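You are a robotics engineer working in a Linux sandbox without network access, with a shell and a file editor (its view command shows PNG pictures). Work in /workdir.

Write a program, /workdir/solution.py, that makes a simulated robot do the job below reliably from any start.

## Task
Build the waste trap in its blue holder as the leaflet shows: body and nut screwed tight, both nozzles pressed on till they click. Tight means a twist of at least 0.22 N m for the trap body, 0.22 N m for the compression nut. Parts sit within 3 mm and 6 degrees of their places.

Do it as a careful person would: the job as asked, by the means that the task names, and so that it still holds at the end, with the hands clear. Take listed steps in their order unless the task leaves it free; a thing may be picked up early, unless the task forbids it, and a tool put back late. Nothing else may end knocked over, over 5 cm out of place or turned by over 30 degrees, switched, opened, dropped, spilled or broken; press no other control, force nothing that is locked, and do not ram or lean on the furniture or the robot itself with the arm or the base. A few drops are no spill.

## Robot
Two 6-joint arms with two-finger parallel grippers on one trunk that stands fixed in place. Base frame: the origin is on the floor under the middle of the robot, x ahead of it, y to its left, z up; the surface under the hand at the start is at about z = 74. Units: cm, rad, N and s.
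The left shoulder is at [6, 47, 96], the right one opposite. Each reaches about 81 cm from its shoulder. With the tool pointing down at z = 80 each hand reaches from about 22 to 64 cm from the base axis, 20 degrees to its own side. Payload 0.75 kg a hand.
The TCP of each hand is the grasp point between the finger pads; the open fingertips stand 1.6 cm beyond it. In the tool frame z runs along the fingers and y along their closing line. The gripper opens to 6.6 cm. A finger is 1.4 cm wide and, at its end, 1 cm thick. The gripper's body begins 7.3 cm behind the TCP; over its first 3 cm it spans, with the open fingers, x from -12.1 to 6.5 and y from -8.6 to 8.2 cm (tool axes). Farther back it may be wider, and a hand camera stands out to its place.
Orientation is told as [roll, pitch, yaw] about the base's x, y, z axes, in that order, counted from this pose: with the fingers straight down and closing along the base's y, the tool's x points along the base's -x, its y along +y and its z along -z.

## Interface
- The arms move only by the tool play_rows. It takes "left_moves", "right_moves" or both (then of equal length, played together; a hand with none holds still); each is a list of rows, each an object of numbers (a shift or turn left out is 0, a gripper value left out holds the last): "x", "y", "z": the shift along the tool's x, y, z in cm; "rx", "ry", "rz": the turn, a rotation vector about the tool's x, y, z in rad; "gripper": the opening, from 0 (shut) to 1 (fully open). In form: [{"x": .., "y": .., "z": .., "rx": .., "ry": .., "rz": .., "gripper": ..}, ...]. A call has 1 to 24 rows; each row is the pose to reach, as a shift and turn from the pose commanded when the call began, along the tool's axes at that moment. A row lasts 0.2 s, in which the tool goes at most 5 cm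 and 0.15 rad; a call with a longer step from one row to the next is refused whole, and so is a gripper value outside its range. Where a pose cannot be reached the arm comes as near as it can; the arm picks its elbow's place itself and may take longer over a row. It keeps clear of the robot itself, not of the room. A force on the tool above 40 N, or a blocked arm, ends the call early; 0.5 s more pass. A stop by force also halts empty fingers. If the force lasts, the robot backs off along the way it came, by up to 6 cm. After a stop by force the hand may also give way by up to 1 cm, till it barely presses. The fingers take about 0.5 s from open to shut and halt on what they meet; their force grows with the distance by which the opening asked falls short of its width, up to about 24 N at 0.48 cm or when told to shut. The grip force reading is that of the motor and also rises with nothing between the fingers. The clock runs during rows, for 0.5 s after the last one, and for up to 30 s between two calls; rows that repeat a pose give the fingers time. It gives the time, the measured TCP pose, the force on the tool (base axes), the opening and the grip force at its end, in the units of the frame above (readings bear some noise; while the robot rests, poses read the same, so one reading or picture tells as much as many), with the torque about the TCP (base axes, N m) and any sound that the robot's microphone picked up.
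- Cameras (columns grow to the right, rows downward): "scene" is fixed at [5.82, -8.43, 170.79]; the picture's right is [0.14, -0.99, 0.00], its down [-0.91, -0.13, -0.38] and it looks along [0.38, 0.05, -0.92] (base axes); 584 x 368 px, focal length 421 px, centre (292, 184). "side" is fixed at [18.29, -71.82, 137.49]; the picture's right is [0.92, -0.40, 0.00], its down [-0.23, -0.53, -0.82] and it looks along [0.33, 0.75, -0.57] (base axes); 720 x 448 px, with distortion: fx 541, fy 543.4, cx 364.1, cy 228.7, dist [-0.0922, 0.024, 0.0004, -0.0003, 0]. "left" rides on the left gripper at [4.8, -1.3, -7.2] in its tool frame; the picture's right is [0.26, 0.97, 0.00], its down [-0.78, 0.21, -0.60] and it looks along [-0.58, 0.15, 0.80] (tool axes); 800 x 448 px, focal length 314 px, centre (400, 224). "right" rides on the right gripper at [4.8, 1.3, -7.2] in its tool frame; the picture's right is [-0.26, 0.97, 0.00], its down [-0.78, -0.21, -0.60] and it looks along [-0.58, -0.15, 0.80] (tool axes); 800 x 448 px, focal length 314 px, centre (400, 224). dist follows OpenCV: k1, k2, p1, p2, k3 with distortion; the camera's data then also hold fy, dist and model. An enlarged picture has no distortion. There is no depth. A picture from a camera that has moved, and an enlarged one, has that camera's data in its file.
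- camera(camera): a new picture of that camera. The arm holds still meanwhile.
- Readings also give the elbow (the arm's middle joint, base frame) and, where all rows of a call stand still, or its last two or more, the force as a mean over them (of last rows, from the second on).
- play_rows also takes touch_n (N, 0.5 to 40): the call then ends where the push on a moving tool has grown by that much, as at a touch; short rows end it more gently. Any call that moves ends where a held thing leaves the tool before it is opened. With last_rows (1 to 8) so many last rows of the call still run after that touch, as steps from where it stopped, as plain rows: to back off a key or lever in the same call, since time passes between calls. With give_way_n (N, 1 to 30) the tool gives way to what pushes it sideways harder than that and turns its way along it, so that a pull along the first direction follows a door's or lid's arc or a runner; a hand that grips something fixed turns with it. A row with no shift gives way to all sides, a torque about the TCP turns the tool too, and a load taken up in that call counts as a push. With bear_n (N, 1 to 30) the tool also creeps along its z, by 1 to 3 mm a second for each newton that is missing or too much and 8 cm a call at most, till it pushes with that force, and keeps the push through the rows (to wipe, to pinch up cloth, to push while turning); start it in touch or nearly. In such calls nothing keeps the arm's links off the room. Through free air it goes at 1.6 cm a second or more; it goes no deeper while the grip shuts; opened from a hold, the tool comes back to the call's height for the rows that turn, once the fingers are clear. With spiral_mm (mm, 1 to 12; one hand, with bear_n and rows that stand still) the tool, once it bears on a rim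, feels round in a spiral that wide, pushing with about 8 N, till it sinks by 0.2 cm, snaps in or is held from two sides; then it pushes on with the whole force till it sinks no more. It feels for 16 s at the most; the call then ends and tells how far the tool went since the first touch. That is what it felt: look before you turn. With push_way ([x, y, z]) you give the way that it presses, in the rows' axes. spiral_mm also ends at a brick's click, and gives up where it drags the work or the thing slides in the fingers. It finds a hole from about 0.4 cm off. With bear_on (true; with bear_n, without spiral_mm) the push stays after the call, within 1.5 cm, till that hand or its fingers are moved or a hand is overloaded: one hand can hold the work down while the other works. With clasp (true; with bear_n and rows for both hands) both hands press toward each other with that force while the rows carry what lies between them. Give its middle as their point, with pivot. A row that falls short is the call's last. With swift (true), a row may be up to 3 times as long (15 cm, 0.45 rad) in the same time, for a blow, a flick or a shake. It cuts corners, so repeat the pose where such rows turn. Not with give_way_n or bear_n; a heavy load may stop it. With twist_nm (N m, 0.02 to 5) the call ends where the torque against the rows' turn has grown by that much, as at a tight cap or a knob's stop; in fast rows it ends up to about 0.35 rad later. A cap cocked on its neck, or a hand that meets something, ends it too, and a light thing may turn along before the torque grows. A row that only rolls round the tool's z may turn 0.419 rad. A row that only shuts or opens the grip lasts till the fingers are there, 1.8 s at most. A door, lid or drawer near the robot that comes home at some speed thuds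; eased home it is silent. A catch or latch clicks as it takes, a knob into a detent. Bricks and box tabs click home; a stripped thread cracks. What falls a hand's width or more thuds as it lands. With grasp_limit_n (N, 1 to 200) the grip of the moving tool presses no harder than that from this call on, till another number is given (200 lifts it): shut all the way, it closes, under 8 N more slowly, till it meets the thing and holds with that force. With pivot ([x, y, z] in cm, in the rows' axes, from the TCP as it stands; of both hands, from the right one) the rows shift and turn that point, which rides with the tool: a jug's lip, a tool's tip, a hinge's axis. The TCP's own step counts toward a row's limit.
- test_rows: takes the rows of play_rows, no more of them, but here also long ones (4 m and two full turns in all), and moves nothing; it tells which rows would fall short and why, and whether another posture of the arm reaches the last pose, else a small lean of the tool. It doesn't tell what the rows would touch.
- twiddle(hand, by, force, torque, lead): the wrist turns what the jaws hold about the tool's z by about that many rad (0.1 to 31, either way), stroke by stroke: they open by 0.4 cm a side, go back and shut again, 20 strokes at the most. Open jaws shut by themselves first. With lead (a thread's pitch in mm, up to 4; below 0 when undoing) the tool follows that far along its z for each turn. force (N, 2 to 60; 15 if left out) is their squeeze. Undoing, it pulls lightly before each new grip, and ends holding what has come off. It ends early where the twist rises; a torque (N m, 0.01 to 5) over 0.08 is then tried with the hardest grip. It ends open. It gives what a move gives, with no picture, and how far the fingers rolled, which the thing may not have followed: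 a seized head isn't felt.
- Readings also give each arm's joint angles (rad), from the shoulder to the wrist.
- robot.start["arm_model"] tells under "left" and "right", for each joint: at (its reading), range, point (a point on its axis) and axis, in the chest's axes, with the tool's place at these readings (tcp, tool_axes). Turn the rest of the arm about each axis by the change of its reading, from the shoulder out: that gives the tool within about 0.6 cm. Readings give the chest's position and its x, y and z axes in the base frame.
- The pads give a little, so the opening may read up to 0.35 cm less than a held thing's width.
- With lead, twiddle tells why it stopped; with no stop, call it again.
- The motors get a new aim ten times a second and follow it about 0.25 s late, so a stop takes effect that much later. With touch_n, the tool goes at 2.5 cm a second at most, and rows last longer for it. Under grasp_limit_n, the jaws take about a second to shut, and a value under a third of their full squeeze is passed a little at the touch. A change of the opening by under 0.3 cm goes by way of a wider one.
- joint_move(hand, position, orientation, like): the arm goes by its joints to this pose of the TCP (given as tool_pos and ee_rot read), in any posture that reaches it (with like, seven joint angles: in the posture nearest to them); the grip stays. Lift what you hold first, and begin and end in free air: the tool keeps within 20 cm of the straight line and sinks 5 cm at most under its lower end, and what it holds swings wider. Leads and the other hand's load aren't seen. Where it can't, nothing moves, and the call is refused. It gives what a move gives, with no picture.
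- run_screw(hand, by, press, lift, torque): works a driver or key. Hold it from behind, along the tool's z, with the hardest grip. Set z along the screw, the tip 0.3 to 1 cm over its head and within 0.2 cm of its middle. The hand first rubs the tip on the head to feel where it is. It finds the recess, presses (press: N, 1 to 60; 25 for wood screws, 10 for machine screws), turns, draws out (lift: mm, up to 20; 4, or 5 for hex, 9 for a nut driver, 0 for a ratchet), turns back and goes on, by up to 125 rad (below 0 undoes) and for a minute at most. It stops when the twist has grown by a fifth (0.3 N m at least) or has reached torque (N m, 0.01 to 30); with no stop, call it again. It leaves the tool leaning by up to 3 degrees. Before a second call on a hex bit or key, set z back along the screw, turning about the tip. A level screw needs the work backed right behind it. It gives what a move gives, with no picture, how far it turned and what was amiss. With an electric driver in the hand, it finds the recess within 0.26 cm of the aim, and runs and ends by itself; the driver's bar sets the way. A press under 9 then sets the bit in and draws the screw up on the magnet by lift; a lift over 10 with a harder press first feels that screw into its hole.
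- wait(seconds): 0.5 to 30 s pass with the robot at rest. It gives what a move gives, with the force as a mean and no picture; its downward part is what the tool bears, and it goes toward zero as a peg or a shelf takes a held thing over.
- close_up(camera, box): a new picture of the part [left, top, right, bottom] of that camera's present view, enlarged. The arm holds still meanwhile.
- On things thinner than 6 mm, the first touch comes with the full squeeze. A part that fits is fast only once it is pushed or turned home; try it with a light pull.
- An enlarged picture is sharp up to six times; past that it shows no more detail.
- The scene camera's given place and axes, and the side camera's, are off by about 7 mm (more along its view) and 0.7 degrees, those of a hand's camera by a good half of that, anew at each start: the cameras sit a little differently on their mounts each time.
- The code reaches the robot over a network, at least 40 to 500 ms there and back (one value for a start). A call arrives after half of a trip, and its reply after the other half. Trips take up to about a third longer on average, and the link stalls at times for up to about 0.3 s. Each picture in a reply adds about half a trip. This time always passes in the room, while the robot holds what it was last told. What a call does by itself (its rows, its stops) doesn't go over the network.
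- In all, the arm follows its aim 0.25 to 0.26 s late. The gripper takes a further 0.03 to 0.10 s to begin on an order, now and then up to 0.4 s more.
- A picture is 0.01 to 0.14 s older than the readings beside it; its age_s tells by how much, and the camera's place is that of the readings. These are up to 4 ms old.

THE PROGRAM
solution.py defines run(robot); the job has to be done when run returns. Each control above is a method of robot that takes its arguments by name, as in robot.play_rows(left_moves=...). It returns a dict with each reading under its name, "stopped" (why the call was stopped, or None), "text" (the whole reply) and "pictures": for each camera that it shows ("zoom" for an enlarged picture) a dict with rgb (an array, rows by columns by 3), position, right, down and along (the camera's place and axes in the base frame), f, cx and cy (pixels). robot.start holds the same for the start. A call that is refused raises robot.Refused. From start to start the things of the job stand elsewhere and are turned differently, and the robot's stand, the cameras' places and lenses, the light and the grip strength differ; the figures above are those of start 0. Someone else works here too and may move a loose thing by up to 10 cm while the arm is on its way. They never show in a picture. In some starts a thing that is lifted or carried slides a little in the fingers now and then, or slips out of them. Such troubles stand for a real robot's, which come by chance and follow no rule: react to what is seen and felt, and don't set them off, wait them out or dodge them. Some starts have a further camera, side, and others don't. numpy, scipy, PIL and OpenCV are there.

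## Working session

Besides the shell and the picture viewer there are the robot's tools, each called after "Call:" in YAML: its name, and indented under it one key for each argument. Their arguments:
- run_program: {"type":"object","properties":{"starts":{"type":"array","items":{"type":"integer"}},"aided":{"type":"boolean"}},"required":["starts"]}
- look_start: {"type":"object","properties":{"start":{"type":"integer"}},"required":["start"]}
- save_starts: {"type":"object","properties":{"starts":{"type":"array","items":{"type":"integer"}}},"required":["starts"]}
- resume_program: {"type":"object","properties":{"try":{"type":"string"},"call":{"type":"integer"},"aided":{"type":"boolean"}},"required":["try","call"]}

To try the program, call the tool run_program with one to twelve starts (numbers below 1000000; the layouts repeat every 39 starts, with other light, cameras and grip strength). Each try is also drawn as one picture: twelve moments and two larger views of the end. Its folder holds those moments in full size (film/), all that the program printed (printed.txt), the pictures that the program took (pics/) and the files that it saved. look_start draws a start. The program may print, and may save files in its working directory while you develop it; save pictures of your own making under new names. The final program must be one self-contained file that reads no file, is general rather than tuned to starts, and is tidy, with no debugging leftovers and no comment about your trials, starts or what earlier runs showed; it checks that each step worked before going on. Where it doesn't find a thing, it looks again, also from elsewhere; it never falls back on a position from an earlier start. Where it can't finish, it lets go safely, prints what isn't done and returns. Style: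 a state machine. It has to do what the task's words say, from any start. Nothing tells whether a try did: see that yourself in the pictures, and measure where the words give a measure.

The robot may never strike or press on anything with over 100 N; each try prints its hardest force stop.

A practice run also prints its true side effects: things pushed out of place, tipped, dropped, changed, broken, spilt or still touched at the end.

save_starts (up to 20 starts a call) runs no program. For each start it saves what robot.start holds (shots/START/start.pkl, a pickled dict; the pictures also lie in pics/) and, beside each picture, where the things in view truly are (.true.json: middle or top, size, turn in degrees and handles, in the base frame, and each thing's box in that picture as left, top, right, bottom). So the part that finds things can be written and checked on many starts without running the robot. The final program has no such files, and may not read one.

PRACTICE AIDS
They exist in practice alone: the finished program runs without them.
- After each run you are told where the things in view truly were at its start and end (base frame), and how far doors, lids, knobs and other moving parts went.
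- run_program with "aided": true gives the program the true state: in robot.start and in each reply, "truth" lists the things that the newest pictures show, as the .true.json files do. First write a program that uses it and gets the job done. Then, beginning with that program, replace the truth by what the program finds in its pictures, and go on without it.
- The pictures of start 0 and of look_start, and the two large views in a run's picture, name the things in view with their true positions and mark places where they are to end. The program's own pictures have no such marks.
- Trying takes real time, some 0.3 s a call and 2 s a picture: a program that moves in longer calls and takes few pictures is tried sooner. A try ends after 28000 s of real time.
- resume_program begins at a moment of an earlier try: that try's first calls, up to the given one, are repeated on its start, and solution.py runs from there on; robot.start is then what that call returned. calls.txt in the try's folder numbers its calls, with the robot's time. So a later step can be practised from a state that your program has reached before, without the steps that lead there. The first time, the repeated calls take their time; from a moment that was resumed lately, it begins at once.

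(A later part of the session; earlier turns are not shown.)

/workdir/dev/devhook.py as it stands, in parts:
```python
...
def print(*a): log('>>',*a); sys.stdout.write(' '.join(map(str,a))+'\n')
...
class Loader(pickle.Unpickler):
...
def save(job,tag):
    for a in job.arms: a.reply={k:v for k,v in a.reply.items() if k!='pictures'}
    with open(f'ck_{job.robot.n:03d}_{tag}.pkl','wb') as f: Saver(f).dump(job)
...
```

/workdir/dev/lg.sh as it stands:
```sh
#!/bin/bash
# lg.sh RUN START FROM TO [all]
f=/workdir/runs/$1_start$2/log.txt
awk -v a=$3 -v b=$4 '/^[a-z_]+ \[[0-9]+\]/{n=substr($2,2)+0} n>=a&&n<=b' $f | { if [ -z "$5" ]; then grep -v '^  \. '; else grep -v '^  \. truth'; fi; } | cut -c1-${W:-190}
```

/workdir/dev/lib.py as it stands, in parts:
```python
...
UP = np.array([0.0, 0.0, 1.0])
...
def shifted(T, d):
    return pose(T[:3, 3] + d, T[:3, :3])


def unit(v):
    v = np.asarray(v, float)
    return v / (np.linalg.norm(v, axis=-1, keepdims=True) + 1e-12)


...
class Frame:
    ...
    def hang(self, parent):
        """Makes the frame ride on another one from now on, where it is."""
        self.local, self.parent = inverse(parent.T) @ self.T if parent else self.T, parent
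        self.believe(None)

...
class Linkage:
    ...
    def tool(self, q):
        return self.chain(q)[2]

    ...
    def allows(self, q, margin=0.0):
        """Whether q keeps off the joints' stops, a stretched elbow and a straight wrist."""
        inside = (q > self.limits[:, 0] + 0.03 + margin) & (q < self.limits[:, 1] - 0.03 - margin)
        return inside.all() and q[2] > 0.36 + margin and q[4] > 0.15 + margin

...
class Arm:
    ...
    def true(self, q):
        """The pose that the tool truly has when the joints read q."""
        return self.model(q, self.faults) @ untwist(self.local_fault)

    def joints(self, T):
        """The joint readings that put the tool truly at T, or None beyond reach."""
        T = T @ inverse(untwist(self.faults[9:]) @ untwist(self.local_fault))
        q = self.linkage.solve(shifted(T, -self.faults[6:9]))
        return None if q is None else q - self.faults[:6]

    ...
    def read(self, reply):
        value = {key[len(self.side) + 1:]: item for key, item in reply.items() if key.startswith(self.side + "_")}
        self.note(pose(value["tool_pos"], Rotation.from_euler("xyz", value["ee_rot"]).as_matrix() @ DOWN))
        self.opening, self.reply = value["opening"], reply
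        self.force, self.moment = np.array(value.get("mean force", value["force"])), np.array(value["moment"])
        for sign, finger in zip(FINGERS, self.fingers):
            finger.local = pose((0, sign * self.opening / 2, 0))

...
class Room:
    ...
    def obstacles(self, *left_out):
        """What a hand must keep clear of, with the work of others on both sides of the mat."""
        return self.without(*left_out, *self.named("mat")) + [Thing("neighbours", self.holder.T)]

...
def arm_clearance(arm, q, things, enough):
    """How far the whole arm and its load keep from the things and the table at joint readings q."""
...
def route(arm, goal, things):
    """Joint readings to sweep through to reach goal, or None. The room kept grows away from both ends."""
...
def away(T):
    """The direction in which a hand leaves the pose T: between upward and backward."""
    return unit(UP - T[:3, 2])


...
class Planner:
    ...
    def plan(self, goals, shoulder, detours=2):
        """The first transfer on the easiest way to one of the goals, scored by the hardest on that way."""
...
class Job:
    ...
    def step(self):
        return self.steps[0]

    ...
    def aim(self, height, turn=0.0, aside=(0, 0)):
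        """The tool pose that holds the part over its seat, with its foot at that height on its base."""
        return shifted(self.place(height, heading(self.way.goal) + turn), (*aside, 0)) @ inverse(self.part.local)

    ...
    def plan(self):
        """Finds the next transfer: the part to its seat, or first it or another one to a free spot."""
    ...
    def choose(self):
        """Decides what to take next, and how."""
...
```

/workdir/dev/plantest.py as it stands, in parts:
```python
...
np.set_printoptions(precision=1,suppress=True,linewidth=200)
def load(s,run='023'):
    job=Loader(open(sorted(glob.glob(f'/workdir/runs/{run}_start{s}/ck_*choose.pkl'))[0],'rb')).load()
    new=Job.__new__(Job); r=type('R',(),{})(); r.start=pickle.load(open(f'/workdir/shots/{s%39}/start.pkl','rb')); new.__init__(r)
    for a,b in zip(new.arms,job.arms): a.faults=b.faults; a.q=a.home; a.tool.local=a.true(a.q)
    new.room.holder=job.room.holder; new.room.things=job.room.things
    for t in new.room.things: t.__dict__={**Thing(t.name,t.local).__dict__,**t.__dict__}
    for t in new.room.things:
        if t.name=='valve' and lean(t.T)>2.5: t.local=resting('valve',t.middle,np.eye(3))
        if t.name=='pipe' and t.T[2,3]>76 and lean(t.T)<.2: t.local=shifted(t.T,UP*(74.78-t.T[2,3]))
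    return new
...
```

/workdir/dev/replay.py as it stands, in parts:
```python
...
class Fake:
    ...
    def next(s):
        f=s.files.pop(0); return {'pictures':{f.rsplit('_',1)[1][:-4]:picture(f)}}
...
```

```bash
cd /workdir; bash dev/lg.sh 024 80 400 465 all | head -80; ls runs/024_start80 | head; ls runs/024_start80/pics | tail -5
```

```text
check [403] t=928 valve
  . look 404 l [ 0.02  0.04 -0.03] [-0.1 -0.  -0.1] 
  . pin valve 0.55
  seated True valve [0.   0.02 7.99] lean 0.1 yaw 32 (seat 8.0)
choose [404] t=928 nozzle
  plan right score -0.00 pitch 6 detour False from [ 40.13 -33.69  76.21] lean 0 nozzle to [ 41.21 -14.08  92.27] lean 0 cpu 3.6
fetch [404] t=928 nozzle
  . look 407 r [ 0.03 -0.01  0.04] [ 0.1 -0.   0. ] 
  . pin nozzle 0.51
  . look 409 r [-0.01 -0.03  0.02] [0. 0. 0.] 
  . pin nozzle 0.51
  . grip 1.8 of 2.08 [0.05 0.11 0.08]
  . look 414 r [-0.    0.   -0.01] [ 0. -0. -0.] 
  . pin nozzle 0.39
hover [414] t=954 nozzle
  . look 418 r [-0.01  0.01  0.02] [-0.  -0.1  0. ] nozzle[-0.05  0.01 -0.04] [-0.3  1.5 -0. ]
  ? pin nozzle 0.25 -> 0.34 moved [ 0.17  0.21 -0.6 ] lean 2->21
  . look 420 r [-0.   -0.01 -0.02] [ 0.  -0.1  0. ] 
  . pin nozzle 0.36
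  . after [-0.    0.01 11.48] lean 0.1 yaw 30 F [12. 11.  6.] op 1.8
insert [421] t=974 nozzle
  . touch [ 0.09 -0.02 10.26] lean 0.4 yaw 30 F [ 3.  4. -3.] op 1.8
  . touch [0.05 0.04 9.3 ] lean 0.2 yaw 30 F [21. 19.  4.] op 1.8
  . touch [0.16 0.1  9.15] lean 0.4 yaw 29 F [16. 14.  7.] op 1.8
  . touch [0.13 0.2  9.13] lean 0.8 yaw 29 F [-14. -14.  -2.] op 1.8
  . touch [0.21 0.42 9.07] lean 0.9 yaw 29 F [-14. -15.   2.] op 1.8
  . touch [0.25 0.48 9.06] lean 1.0 yaw 29 F [-13. -14.   4.] op 1.8
  . touch [0.26 0.52 9.05] lean 0.7 yaw 29 F [-13. -13.   6.] op 1.8
  . look 429 r [-0.02  0.02  0.01] [ 0.  -0.   0.1] 
  . pin nozzle 0.37
  . after [0.17 0.32 9.03] lean 0.6 yaw 29 F [-13. -13.   6.] op 1.8
press [429] t=995 nozzle
  . touch [0.27 0.38 9.  ] lean 0.7 yaw 29 F [12. 10. 18.] op 1.8
  . touch [0.33 0.43 8.99] lean 1.0 yaw 29 F [ 3. -1. 15.] op 1.8
  . touch [0.48 0.48 8.93] lean 1.3 yaw 29 F [ 2. -1. 20.] op 1.8
  . touch [0.52 0.74 8.88] lean 1.9 yaw 29 F [ 8.  4. 27.] op 1.8
  . touch [0.46 0.81 8.8 ] lean 2.6 yaw 29 F [ 2. -2. 27.] op 1.8
  . after [0.46 0.81 8.8 ] lean 2.6 yaw 29 F [ 2. -2. 27.] op 1.8
release [434] t=1009 nozzle
check [438] t=1015 nozzle
  . look 439 r [ 0.02 -0.03  0.03] [-0.1 -0.1  0.1] 
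  ? pin nozzle 0.27 -> 0.41 moved [ 0.08 -0.03  0.88] lean 0->3
>> Setback: the nozzle isn't home yet
  seated False nozzle [0.01 0.12 9.67] lean 3.4 yaw 32 (seat 8.55)
choose [439] t=1015 nozzle
  plan right score -0.01 pitch 6 detour False from [ 41.71 -13.88  95.62] lean 3 nozzle to [ 41.57 -14.01  92.3 ] lean 0 cpu 1.3
fetch [439] t=1015 nozzle
  . look 441 r [0.   0.02 0.  ] [ 0.  -0.  -0.1] 
  ? pin nozzle 0.24 -> 0.29 moved [ 0.08  0.1  -0.03] lean 3->5
  . look 443 r [-0.   -0.   -0.01] [-0.  0.  0.] 
  ? pin nozzle 0.27
  . grip 1.86 of 2.08 [ 0.05 -0.02  0.02]
  . touch [-0.05 -0.02  9.63] lean 0.1 yaw 32 F [-11.  -9.  -0.] op 1.86
insert [447] t=1036 nozzle
  . touch [0.23 0.32 9.41] lean 0.4 yaw 31 F [-3. -4.  5.] op 1.87
  . touch [0.22 0.32 9.4 ] lean 0.8 yaw 31 F [-8. -9.  5.] op 1.87
  . touch [0.14 0.21 9.44] lean 0.7 yaw 31 F [-8. -8. -0.] op 1.87
  . touch [0.08 0.29 9.5 ] lean 0.9 yaw 31 F [-10. -10.   0.] op 1.87
  . touch [0.16 0.62 9.43] lean 0.8 yaw 31 F [-10. -10.   3.] op 1.87
  . touch [0.22 0.67 9.4 ] lean 1.0 yaw 31 F [ -9. -10.   5.] op 1.87
  . look 454 r [-0.    0.03  0.02] [0.1 0.  0. ] 
  ? pin nozzle 0.19
  . after [0.12 0.4  9.45] lean 1.0 yaw 31 F [ -9. -10.   5.] op 1.87
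press [454] t=1055 nozzle
  . touch [0.17 0.44 9.43] lean 0.7 yaw 31 F [ 4.  2. 10.] op 1.87
  . touch [0.2  0.51 9.41] lean 1.1 yaw 31 F [ 2. -0. 14.] op 1.87
  . touch [0.2  0.62 9.42] lean 1.6 yaw 31 F [ 0. -3. 18.] op 1.87
  . touch [0.26 0.82 9.4 ] lean 2.5 yaw 31 F [ 6.  2. 24.] op 1.87
  . touch [0.32 0.99 9.37] lean 2.9 yaw 31 F [-3. -6. 25.] op 1.87
  . after [0.32 0.99 9.37] lean 2.9 yaw 31 F [-3. -6. 25.] op 1.87
release [459] t=1068 nozzle
check [463] t=1075 nozzle
  . look 464 r [-0.04 -0.05 -0.03] [-0.1  0.   0.1] 
  ? pin nozzle 0.26
>> Setback: the nozzle isn't home yet
  seated False nozzle [ 0.03 -0.06  9.32] lean 0.9 yaw 37 (seat 8.55)
choose [464] t=1075 nozzle
  plan right score -0.18 pitch 6 detour False from [ 41.97 -13.95  95.28] lean 1 nozzle to [ 42.06 -13.92  92.31] lean 0 cpu 0.9
fetch [464] t=1075 nozzle
  . look 466 r [ 0.    0.02 -0.  ] [-0.  0.  0.] nozzle[ 0.18 -0.03 -0.  ] [-0.5  2.7 -0. ]
calls.txt
ck_013_choose.pkl
ck_046_choose.pkl
ck_079_choose.pkl
ck_107_choose.pkl
ck_125_choose.pkl
ck_200_choose.pkl
ck_226_choose.pkl
ck_253_screw.pkl
ck_303_choose.pkl
775_right.png
780_right.json
780_right.png
788_right.json
788_right.png
```

```bash
cd /workdir/runs/024_start80; python3 - <<'E'
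from PIL import Image
import glob
fs=['v_409.jpg','v_418.jpg','v_420.jpg','v_429.jpg','v_439.jpg','v_443.jpg']
ims=[Image.open(f).crop((200,60,600,400)).resize((600,510),Image.LANCZOS) for f in fs]
W=Image.new('RGB',(1800,1020))
for i,im in enumerate(ims): W.paste(im,(600*(i%3),510*(i//3)))
W.save('/tmp/m.png')
E
```

```text
(no output)
```

View /tmp/m.png

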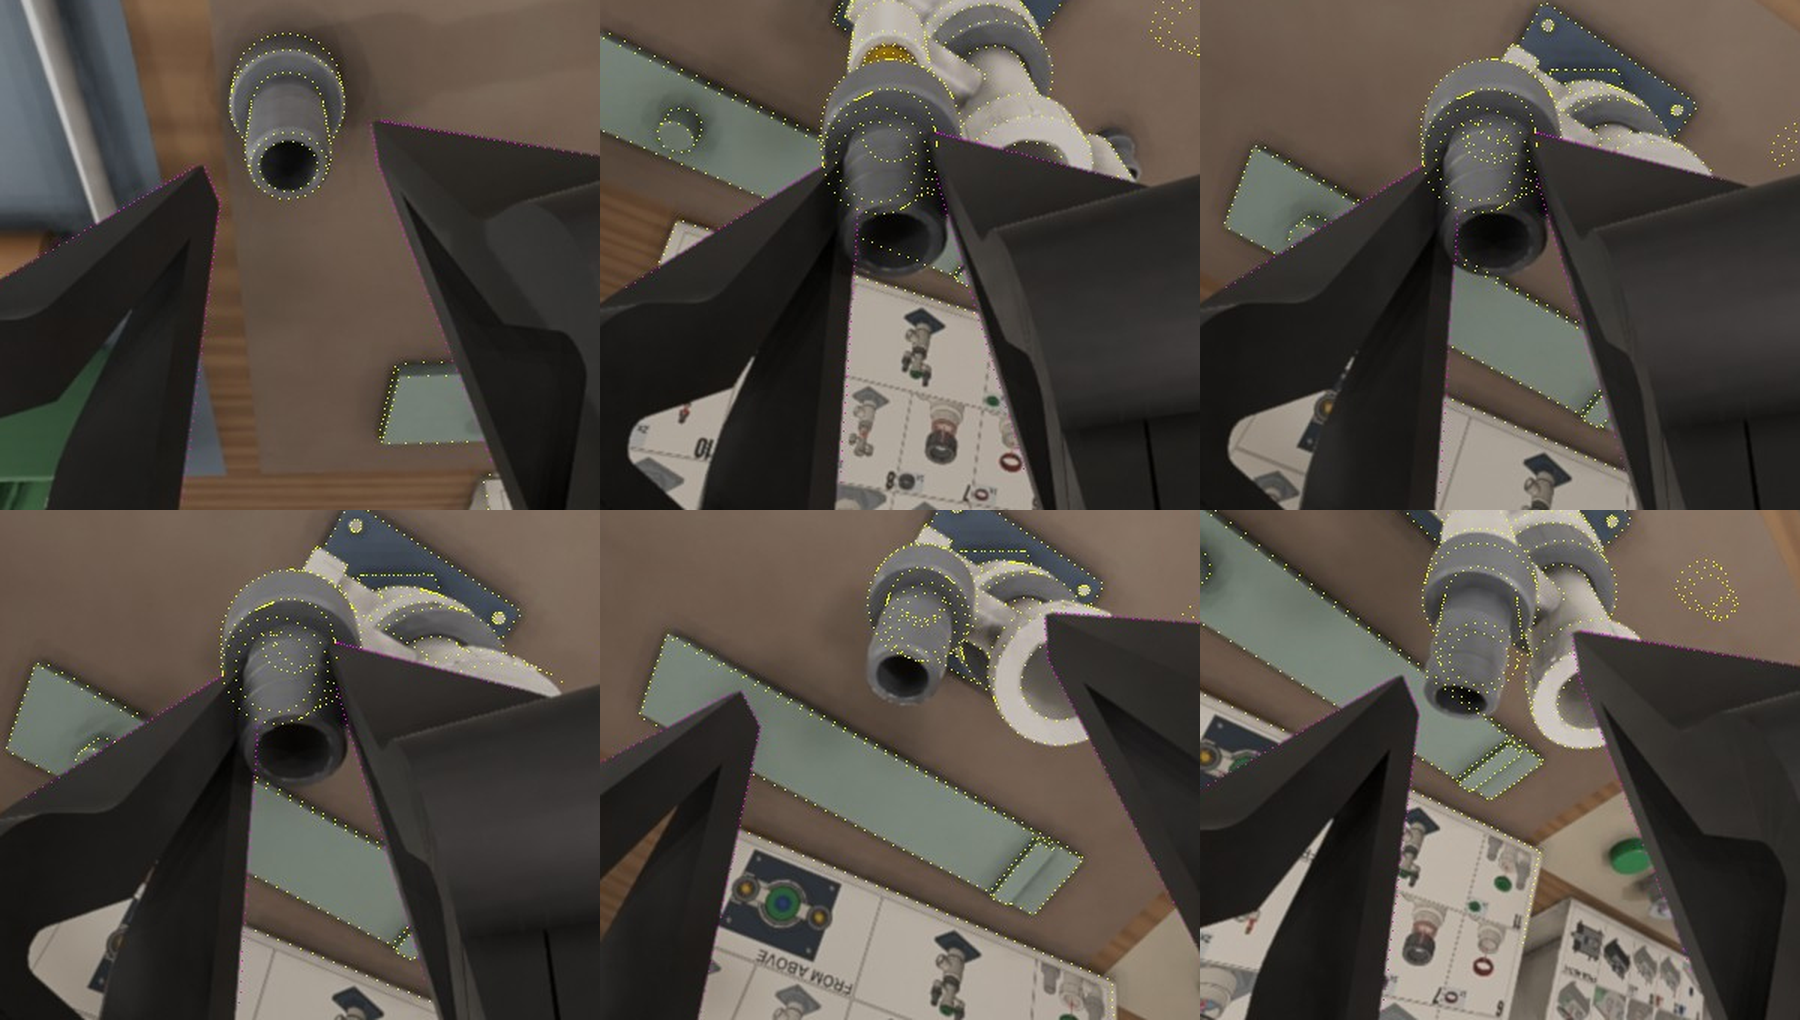

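```bash
cd /workdir; cat dev/replay.py; cat dev/mk.sh; head -c 600 runs/024_start80/calls.txt; ls runs/024_start80/pics | sed -n '150,190p' | tr '\n' ' '
```

```text
import sys,json,glob,pickle,time; sys.path.insert(0,'/workdir/dev')
from lib import *
np.set_printoptions(precision=2,suppress=True,linewidth=200)
def picture(g):
    p=json.load(open(g[:-3]+'json')); p['rgb']=cv2.imread(g)[:,:,::-1].copy(); return p
class Fake:
    def __init__(s,d):
        s.files=[f for f in sorted(glob.glob(f'/workdir/runs/{d}/pics/*.png')) if not f.rsplit('/',1)[1].startswith('000')]
        n=int(d.split('start')[1]); s.start=pickle.load(open(f'/workdir/shots/{n}/start.pkl','rb'))
    def next(s):
        f=s.files.pop(0); return {'pictures':{f.rsplit('_',1)[1][:-4]:picture(f)}}
    def camera(s,camera): return s.next()
    def close_up(s,**k): return s.next()
def draw(view,room,spacing=5.0):
    im=np.clip(view.rgb[:,:,::-1],0,255).astype(np.uint8).copy()
    for t in room:
        for p in Outline(view,t,room,spacing).pixels:
            q=p.round().astype(int); im[q[1],q[0]]=(0,255,255) if hasattr(t,'name') else (255,0,255)
    return im
def surveyed(d):
    r=Fake(d); job=Job(r); room=job.room; v=room.overview(); room.revise(v)
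    for arm,f in zip(job.arms,r.files): arm.note(camera_pose(picture(f))@inverse(arm.mount))
    return job,v
_reg=Room.register
def reg(self,arm,view,shown):
    t=time.time(); m=_reg(self,arm,view,shown); print(f'  register {m:.2f} {time.time()-t:.1f}s',end=' '); return m
Room.register=reg
if __name__=='__main__':
    ims=[]
    for d in sys.argv[1:]:
        job,v=surveyed(d); room=job.room; views=room.calibrate(v)
        for arm,v in zip(job.arms,views[1:]):
            print(d,arm.side,arm.gains,arm.faults[3:6],np.array([agreement(v,t,room.in_sight()) for t in room.things]).round(1)); ims.append(draw(v,room.in_sight()))
    cv2.imwrite('/tmp/m.png',np.vstack([np.hstack(ims[i:i+2]) for i in range(0,len(ims),2)]))
#!/bin/bash
# mk.sh final | mk.sh [checkpoint]
cd /workdir/dev; cat p[0-9a-z]_*.py > lib.py
if [ "$1" = final ]; then cp lib.py ../solution.py; else cat lib.py devhook.py > ../solution.py; [ -n "$1" ] && echo "RESUME='$1'" >> ../solution.py; fi
python3 -c "import ast;ast.parse(open('/workdir/solution.py').read())"
1 4.1 s play_rows
2 7.5 s play_rows
3 7.7 s camera
4 8.1 s close_up
5 8.3 s close_up
6 8.5 s close_up
7 8.7 s close_up
8 9.0 s close_up
9 9.1 s close_up
10 22.9 s play_rows
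11 26.1 s play_rows
12 26.7 s camera
13 29.1 s camera
14 36.6 s play_rows
15 39.9 s play_rows
16 40.0 s camera
17 48.6 s play_rows
18 54.2 s play_rows
19 55.3 s play_rows
20 55.4 s camera
21 58.8 s play_rows
22 58.9 s camera
23 62.4 s play_rows
24 63.9 s play_rows
25 65.4 s play_rows
26 66.8 s play_rows
27 68.2 s play_rows
28 69.8 s play_rows
29 71.8 s play_rows
30 71.9 s camera
31 75.6 s play_rows
32 80.7 s play_rows
33 80394_right.png 402_right.json 402_right.png 407_left.json 407_left.png 409_left.json 409_left.png 413_left.json 413_left.png 418_left.json 418_left.png 429_left.json 429_left.png 431_left.json 431_left.png 433_left.json 433_left.png 437_left.json 437_left.png 441_left.json 441_left.png 443_left.json 443_left.png 454_left.json 454_left.png 457_right.json 457_right.png 459_right.json 459_right.png 464_right.json 464_right.png 468_right.json 468_right.png 470_right.json 470_right.png 480_right.json 480_right.png 490_right.json 490_right.png 492_right.json 492_right.png 
```

```bash
cd /workdir/runs/024_start80; ls -la ck_404*; python3 - <<'E'
from PIL import Image
fs=['pics/459_right.png','pics/464_right.png','pics/468_right.png','pics/490_right.png']
boxes=[(330,60,470,210),(330,80,470,260),(330,80,470,260),(330,60,470,240)]
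W=Image.new('RGB',(1960,700))
for i,(f,b) in enumerate(zip(fs,boxes)):
    im=Image.open(f).crop(b); im=im.resize((int(im.width*3.5),int(im.height*3.5)),Image.BICUBIC).point(lambda v:int(255*(v/255)**0.6)); W.paste(im,(490*i,0))
W.save('/tmp/m.png')
E
```

```text
-rw-r--r-- 1 agent agent 43502 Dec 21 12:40 ck_404_choose.pkl
```

View /tmp/m.png

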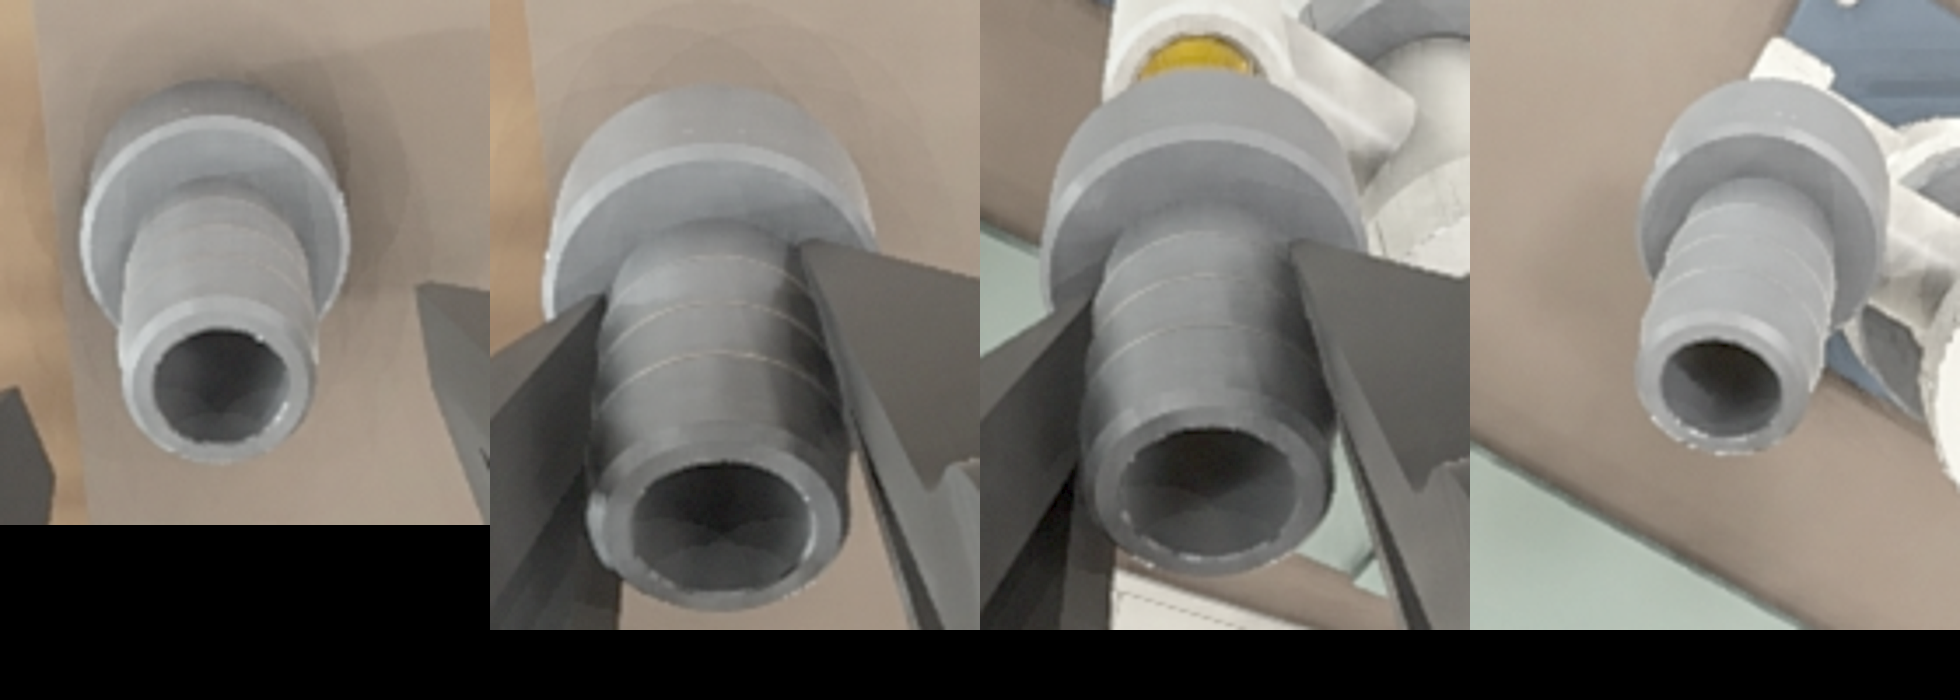

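```bash
cd /workdir; bash dev/lg.sh 024 78 368 400 all | head -40; bash dev/lg.sh 024 83 222 345 all | grep -v look | head -70
```

```text
check [369] t=846 valve
  . look 370 r [ 0.   -0.03  0.  ] [ 0.1 -0.  -0. ] 
  . pin valve 0.48
  seated True valve [-0.03  0.    8.02] lean 0.2 yaw -43 (seat 8.0)
choose [370] t=846 valve
  plan right score -3.03 pitch 6 detour True from [ 36.59 -16.44  76.21] lean 0 nozzle to [ 51.01 -27.78  74.  ] lean 0 cpu 33.3
fetch [370] t=846 valve
  . look 374 r [0.01 0.02 0.01] [-0.   0.1 -0.1] 
  . pin nozzle 0.52
  . look 376 r [ 0.02 -0.01 -0.02] [-0.  0. -0.] 
  . pin nozzle 0.48
  . grip 1.85 of 2.08 [ 0.06 -0.05 -0.05]
  . look 380 r [ 0.01  0.02 -0.01] [-0.1  0.  -0. ] 
  . pin nozzle 0.36
set_down [380] t=896 valve
  . look 384 r [ 0.05 -0.01  0.07] [-0.   0.2  0. ] 
  . pin nozzle 0.42
  . touch [-19.43  -8.26  -9.61] lean 0.2 yaw 15 F [-6. -2.  8.] op 1.84
  . look 391 r [-0.01 -0.    0.03] [ 0.1  0.  -0.1] 
  . pin nozzle 0.48
choose [391] t=915 valve
  plan right score -2.30 pitch -43 detour False from [ 39.13 -14.05  74.78] lean 91 valve to [42.09 -8.67 91.67] lean 0 cpu 14.6
fetch [391] t=915 valve
>> Setback: there is no clear way
recover [391] t=915 valve
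search [394] t=944 valve
choose [400] t=948 valve
  plan right score -2.30 pitch -43 detour False from [ 39.13 -14.05  74.78] lean 91 valve to [42.09 -8.67 91.67] lean 0 cpu 11.7
fetch [400] t=948 valve
>> Setback: there is no clear way
recover [400] t=948 valve
hover [231] t=585 nut
>> Setback: there is no clear way
recover [231] t=585 nut
set_down [232] t=589 nut
  . pin nut 0.34
  . touch [15.71 -7.75 -5.52] lean 0.5 yaw 0 F [-1.  0.  6.] op 5.2
  . pin nut 0.46
choose [241] t=605 nut
  plan right score -0.17 pitch 0 detour False from [ 29.28 -14.94  75.1 ] lean 0 nut to [36.06  1.13 87.02] lean 0 cpu 1.7
fetch [241] t=605 nut
  . pin nut 0.64
  . pin nut 0.54
  . grip 5.16 of 5.28 [-0.03 -0.07 -0.04]
  . pin nut 0.50
hover [252] t=634 nut
  . pin nut 0.35
  . pin nut 0.35
  . after [ 0.04 -0.03  8.73] lean 0.2 yaw -44 F [ -7. -12.  -4.] op 5.16
insert [259] t=654 nut
  . touch [-0.1  -0.11  7.8 ] lean 0.3 yaw -45 F [5. 9. 2.] op 5.16
  . touch [-0.02  0.03  7.15] lean 0.1 yaw -45 F [-4. -6.  5.] op 5.16
  . after [-0.02  0.03  7.15] lean 0.1 yaw -45 F [-4. -6.  5.] op 5.16
release [261] t=660 nut
check [265] t=668 nut
  . pin nut 0.62
  seated True nut [-0.04  0.    7.22] lean 0.3 yaw -45 (seat 6.47)
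screw [266] t=668 nut
  . grip 5.24 of 5.28 [ 0.26 -0.22  0.04]
  . wind 4.50 got 4.48 M 0.04 [-0.11  0.15  6.99] lean 0.6 yaw 58 F [ 2. -3.  6.] op 5.24
  . wind 0.91 got 0.92 M 0.06 [-0.04  0.24  6.95] lean 0.6 yaw 5 F [ 1. -1.  4.] op 5.24
  . grip 5.2 of 5.28 [ 0.15 -0.13 -0.1 ]
  . wind 4.50 got 4.49 M 0.03 [-0.18  0.21  6.68] lean 0.2 yaw 107 F [ 5. -9.  7.] op 5.19
  . wind 0.91 got 0.92 M 0.04 [-0.05  0.22  6.65] lean 0.4 yaw 54 F [-1.  0.  4.] op 5.19
  . grip 5.17 of 5.28 [ 0.17 -0.16 -0.03]
  . wind 3.45 got 3.44 M 0.03 [-0.18  0.03  6.52] lean 0.7 yaw -144 F [ 5. -8. 10.] op 5.17
  . wind 0.80 got 0.80 M 0.06 [-0.25  0.19  6.45] lean 0.5 yaw 170 F [  8. -12.  11.] op 5.17
   ! [307] stopped in row 22 (left hand): the torque grew by the amount asked | 
  . wind 0.80 got 0.73 M 0.03 [-0.18  0.28  6.41] lean 0.3 yaw 129 F [  7. -10.   2.] op 5.17
  tighten True by 0.065 M 0.38 [-0.18  0.29  6.41] lean 0.4 yaw 125 F [ 3. -5.  1.] op 5.17
release [313] t=792 nut
check [317] t=798 nut
  . pin nut 0.53
  seated True nut [0.   0.01 6.5 ] lean 0.3 yaw 123 (seat 6.47)
choose [318] t=798 pipe
  plan right score -0.24 pitch 6 detour False from [ 37.36 -22.76  79.77] lean 0 pipe to [36.05  1.12 83.7 ] lean 0 cpu 1.3
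fetch [318] t=798 pipe
  . pin pipe 0.62
  . pin pipe 0.59
  . grip 4.08 of 4.2 [-0.   -0.05 -0.09]
  . pin pipe 0.53
hover [328] t=830 pipe
>> Setback: a place is out of reach
recover [328] t=830 pipe
set_down [329] t=834 pipe
  . pin pipe 0.54
  . touch [16.14 -4.85 -5.57] lean 0.5 yaw 75 F [-1. -2.  8.] op 4.08
  . pin pipe 0.57
choose [338] t=853 pipe
  plan right score -0.24 pitch 6 detour False from [ 31.23 -15.01  79.78] lean 0 pipe to [36.05  1.12 83.69] lean 0 cpu 1.5
fetch [338] t=853 pipe
  . pin pipe 0.53
  . pin pipe 0.58
  . grip 4.07 of 4.2 [-0.05  0.02 -0.04]
  . pin pipe 0.54
```

```bash
cd /workdir/dev; cat > rt.py <<'E'
import sys; sys.argv=sys.argv[:1]+sys.argv[1:]
exec(open('/workdir/dev/plantest.py').read().split("def load(")[0])
np.set_printoptions(precision=2,suppress=True,linewidth=200)
def ck(run,s,n):
    f=[f for f in sorted(glob.glob(f'/workdir/runs/{run}_start{s}/ck_*choose.pkl')) if int(f.split('ck_')[1][:3])<=n][-1]
    return Loader(open(f,'rb')).load()
def put(arm,q): arm.q=q; arm.tool.local=arm.true(q)
def case(run,s,n):
    j=ck(run,s,n); j.plan(); w=j.way; a=w.arm; p=w.thing
    print(s,n,p.name,a.side,'pitch',np.degrees(w.hold.pitch).round(),'score',round(w.score,2))
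    T=p.T@w.hold.T; goal=a.joints(shifted(T,5*away(T)))
    t=time.time(); r=route(a,goal,j.room.obstacles()); print('  fetch',r and len(r),f'{time.time()-t:.1f}s',a.q,goal, arm_clearance(a,a.q,j.room.obstacles(),3),arm_clearance(a,goal,j.room.obstacles(),3))
    put(a,a.joints(T)); p.hang(a.tool); a.held=p; a.opening=w.hold.width; put(a,a.joints(shifted(T,2.8*UP)))
    goal=a.joints(j.aim(j.step.entry+3.0)); ob=j.room.obstacles(p)
    if goal is None: print('  out of reach'); return j
    t=time.time(); r=route(a,goal,ob); print('  hover',r and len(r),f'{time.time()-t:.1f}s',a.q,goal,arm_clearance(a,a.q,ob,3),arm_clearance(a,goal,ob,3))
    return j,a,goal,ob
if __name__=='__main__':
    for s,n in [(83,230),(80,364),(85,420),(86,390),(88,351),(90,422),(79,458),(78,391)]: case('024',s,n)
E
python3 rt.py
```

```text
83 230 nut right pitch 20.0 score -0.45
  fetch 3 0.1s [ 0.99  0.46  1.5   0.03  0.69 -0.12] [ 1.03  0.38  2.01 -0.55  0.65  1.44] 2.2033542839540963 2.8983523436422556
  hover None 0.4s [ 1.01  0.44  2.   -0.59  0.6   1.46] [ 1.    0.54  1.27  0.01  0.99 -0.09] 2.0010425318888423 2.9372420557523173
80 364 valve left pitch 29.0 score -1.5
  fetch 2 0.2s [ 0.09 -0.61  2.13  0.02  1.61  0.08] [ 1.13  0.72  1.38 -0.1   0.55  0.12] 3 1.1122700918717898
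  hover None 0.4s [ 1.13  0.79  1.31 -0.1   0.55  0.11] [ 0.95  0.63  0.93  0.03  1.09 -0.14] 0.3861240502575809 2.207659032848503
85 420 nozzle left pitch 6.0 score -0.02
  fetch 3 3.1s [ 0.69  0.49  1.22  0.29  1.05 -0.81] [ 0.76  0.4   1.88  0.04  0.79 -0.69] 2.25090750686581 1.1042214474148597
  hover None 0.6s [ 0.77  0.45  1.88  0.04  0.73 -0.69] [ 0.66  0.49  1.06 -0.03  1.5  -0.2 ] 1.038902535733414 2.54106225829756
86 390 valve right pitch 11.0 score -1.03
  fetch 3 2.7s [0.88 0.42 1.26 0.02 1.06 0.06] [ 0.77  0.37  1.93  0.24  0.68 -0.99] 2.3342969213182703 2.0619212519896593
  hover 3 0.3s [ 0.78  0.42  1.93  0.26  0.63 -1.  ] [ 0.92  0.82  0.51  0.06  1.58 -0.17] 1.6740868340010953 2.205659666215369
88 351 valve left pitch 29.0 score -2.08
  fetch 3 1.1s [ 0.9   0.1   1.88 -0.5   0.55  0.72] [ 0.56  1.05  0.72  0.52  1.37 -1.63] 2.1420149068665486 0.2641077455317987
  hover None 0.4s [ 0.59  1.09  0.72  0.52  1.33 -1.63] [ 0.82  0.47  1.2   0.27  1.04 -0.57] 0.05856421107983001 2.2279137596127847
90 422 nozzle right pitch 40.0 score -1.02
  fetch 1 0.1s [ 0.09 -0.62  2.12  0.02  1.62  0.09] [ 0.65  1.01  0.9   0.68  0.9  -1.26] 3 2.318613076696301
  hover None 0.3s [ 0.67  1.09  0.79  0.67  0.9  -1.22] [ 0.92  0.41  1.34  0.1   0.7  -0.17] 1.837928668313172 2.541012002941554
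79 458 washer left pitch 6.0 score -0.64
  fetch None 4.0s [ 0.96  0.63  0.85  0.07  1.55 -0.02] [ 0.68  0.58  1.6   0.11  0.87 -0.32] 2.5933730428897315 0.839749866203285
  hover None 0.4s [ 0.68  0.63  1.59  0.12  0.82 -0.32] [ 0.95  0.66  0.78  0.08  1.6  -0.03] 0.9614826582396641 2.817066657068696
78 391 valve right pitch -43.0 score -2.3
  fetch None 5.3s [ 0.41  0.57  1.56 -0.02  0.94 -0.14] [ 1.21  0.62  1.83 -1.13  1.01  2.27] 3 2.353163346431153
  hover 3 0.4s [ 1.16  0.67  1.82 -1.18  0.97  2.29] [0.55 0.71 0.87 0.7  1.74 1.36] 1.282758421815974 2.2275446624675364
```

```bash
cd /workdir/dev; cat > /tmp/r2.py <<'E'
exec(open('/workdir/dev/rt.py').read().split("if __name__")[0])
for s,n in [(83,230),(85,420),(90,422)]:
    j,a,goal,ob=case('024',s,n)
    def raised(q,h):
        T=a.true(q); inward=unit((a.linkage.shoulder-T[:3,3])*[1,1,0])
        o=(a.joints(shifted(T,h*(UP+pull*inward))) for pull in (0,.4,.8))
        return next((v for v in o if v is not None and a.linkage.allows(v)),None)
    print('  from',a.true(a.q)[:3,3],'to',a.true(goal)[:3,3], [raised(a.q,h) is not None for h in (4,9,15,22)],[raised(goal,h) is not None for h in (4,9,15,22)])
    for up in (0,9,15,22):
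        v=raised(a.q,up) if up else a.q
        if v is None: continue
        for A,B in ((a.q,v),(v,goal)):
            qs=np.linspace(A,B,12); c=[[arm_clearance(a,q,[t],3) for t in ob] for q in qs]; c=np.array(c)
            print('   up',up,c.min(1).round(1),ob[c.min(0).argmin()].name)
t=time.time(); [arm_clearance(a,goal,ob,3) for _ in range(100)]; print((time.time()-t)*10,'ms')
E
python3 /tmp/r2.py
```

```text
83 230 nut right pitch 20.0 score -0.45
  fetch 3 0.1s [ 0.99  0.46  1.5   0.03  0.69 -0.12] [ 1.03  0.38  2.01 -0.55  0.65  1.44] 2.2033542839540963 2.8983523436422556
  hover None 0.3s [ 1.01  0.44  2.   -0.59  0.6   1.46] [ 1.    0.54  1.27  0.01  0.99 -0.09] 2.0010425318888423 2.9372420557523173
  from [ 32.49 -15.34  79.07] to [35.92  0.87 93.22] [True, True, True, True] [True, True, True, True]
   up 0 [2. 2. 2. 2. 2. 2. 2. 2. 2. 2. 2. 2.] pipe
   up 0 [ 2.   1.5  1.   1.1  0.3 -0.5 -0.6  0.  -0.4 -0.1  1.2  2.9] body
   up 9 [2.  1.5 1.4 1.3 1.3 1.3 1.3 1.3 1.3 1.5 2.  2.7] pipe
   up 9 [2.7 3.  3.  3.  3.  2.7 2.5 1.5 1.2 1.7 2.3 2.9] cone
   up 15 [2.  1.3 1.2 1.1 1.1 1.1 1.9 3.  3.  3.  3.  3. ] pipe
   up 15 [3.  3.  3.  3.  3.  3.  3.  3.  3.  3.  3.  2.9] cone
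   up 22 [2.  1.2 1.1 1.1 1.6 3.  3.  3.  3.  3.  3.  3. ] pipe
   up 22 [3.  3.  3.  3.  3.  3.  3.  3.  3.  3.  3.  2.9] cone
85 420 nozzle left pitch 6.0 score -0.02
  fetch 3 1.9s [ 0.69  0.49  1.22  0.29  1.05 -0.81] [ 0.76  0.4   1.88  0.04  0.79 -0.69] 2.25090750686581 1.1042214474148597
  hover None 0.4s [ 0.77  0.45  1.88  0.04  0.73 -0.69] [ 0.66  0.49  1.06 -0.03  1.5  -0.2 ] 1.038902535733414 2.54106225829756
  from [35.   18.58 80.06] to [ 46.08  16.48 100.81] [True, True, True, True] [True, True, True, True]
   up 0 [1. 1. 1. 1. 1. 1. 1. 1. 1. 1. 1. 1.] pipe
   up 0 [ 1.  -0.2 -0.7 -1.5 -1.2 -0.6 -0.7 -0.7 -0.8 -0.2  0.8  2.5] pipe
   up 9 [1.  0.8 0.7 0.7 0.6 0.6 0.6 0.6 0.9 1.4 1.7 2.3] pipe
   up 9 [2.3 2.6 3.  3.  2.6 1.9 1.1 0.6 0.4 0.8 1.6 2.5] valve
   up 15 [1.  0.7 0.4 0.3 0.2 0.5 1.1 2.2 3.  3.  3.  3. ] pipe
   up 15 [3.  3.  3.  3.  3.  3.  2.6 1.9 1.7 2.  2.2 2.5] valve
   up 22 [ 1.   0.4 -0.1 -0.4  0.2  2.   3.   3.   3.   3.   3.   3. ] pipe
   up 22 [3.  3.  3.  3.  3.  3.  3.  3.  3.  3.  2.9 2.5] pipe
90 422 nozzle right pitch 40.0 score -1.02
  fetch 1 0.1s [ 0.09 -0.62  2.12  0.02  1.62  0.09] [ 0.65  1.01  0.9   0.68  0.9  -1.26] 3 2.318613076696301
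  hover None 0.3s [ 0.67  1.09  0.79  0.67  0.9  -1.22] [ 0.92  0.41  1.34  0.1   0.7  -0.17] 1.837928668313172 2.541012002941554
  from [51.9   1.24 80.14] to [ 41.36   0.8  100.84] [True, True, True, True] [True, True, True, True]
   up 0 [1.8 1.8 1.8 1.8 1.8 1.8 1.8 1.8 1.8 1.8 1.8 1.8] pipe
   up 0 [ 1.8 -0.2 -1.5 -0.6 -0.3  0.8  0.3  0.1  0.4  0.2  1.   2.5] pipe
   up 9 [1.8 1.4 0.9 0.8 0.8 0.8 0.8 0.8 1.1 1.5 1.9 2.4] pipe
   up 9 [2.4 2.5 2.9 3.  2.5 2.1 1.8 1.4 1.1 0.9 1.6 2.5] valve
   up 15 [1.8 1.1 0.8 0.7 0.7 1.3 1.9 2.9 3.  3.  3.  3. ] pipe
   up 15 [3.  3.  3.  3.  3.  3.  2.9 2.2 1.7 1.7 2.  2.5] pipe
   up 22 [1.8 0.9 1.1 1.7 3.  3.  3.  3.  3.  3.  3.  3. ] pipe
   up 22 [3.  3.  3.  3.  3.  3.  3.  2.8 2.7 2.7 2.8 2.5] pipe
3.7195372581481934 ms
```

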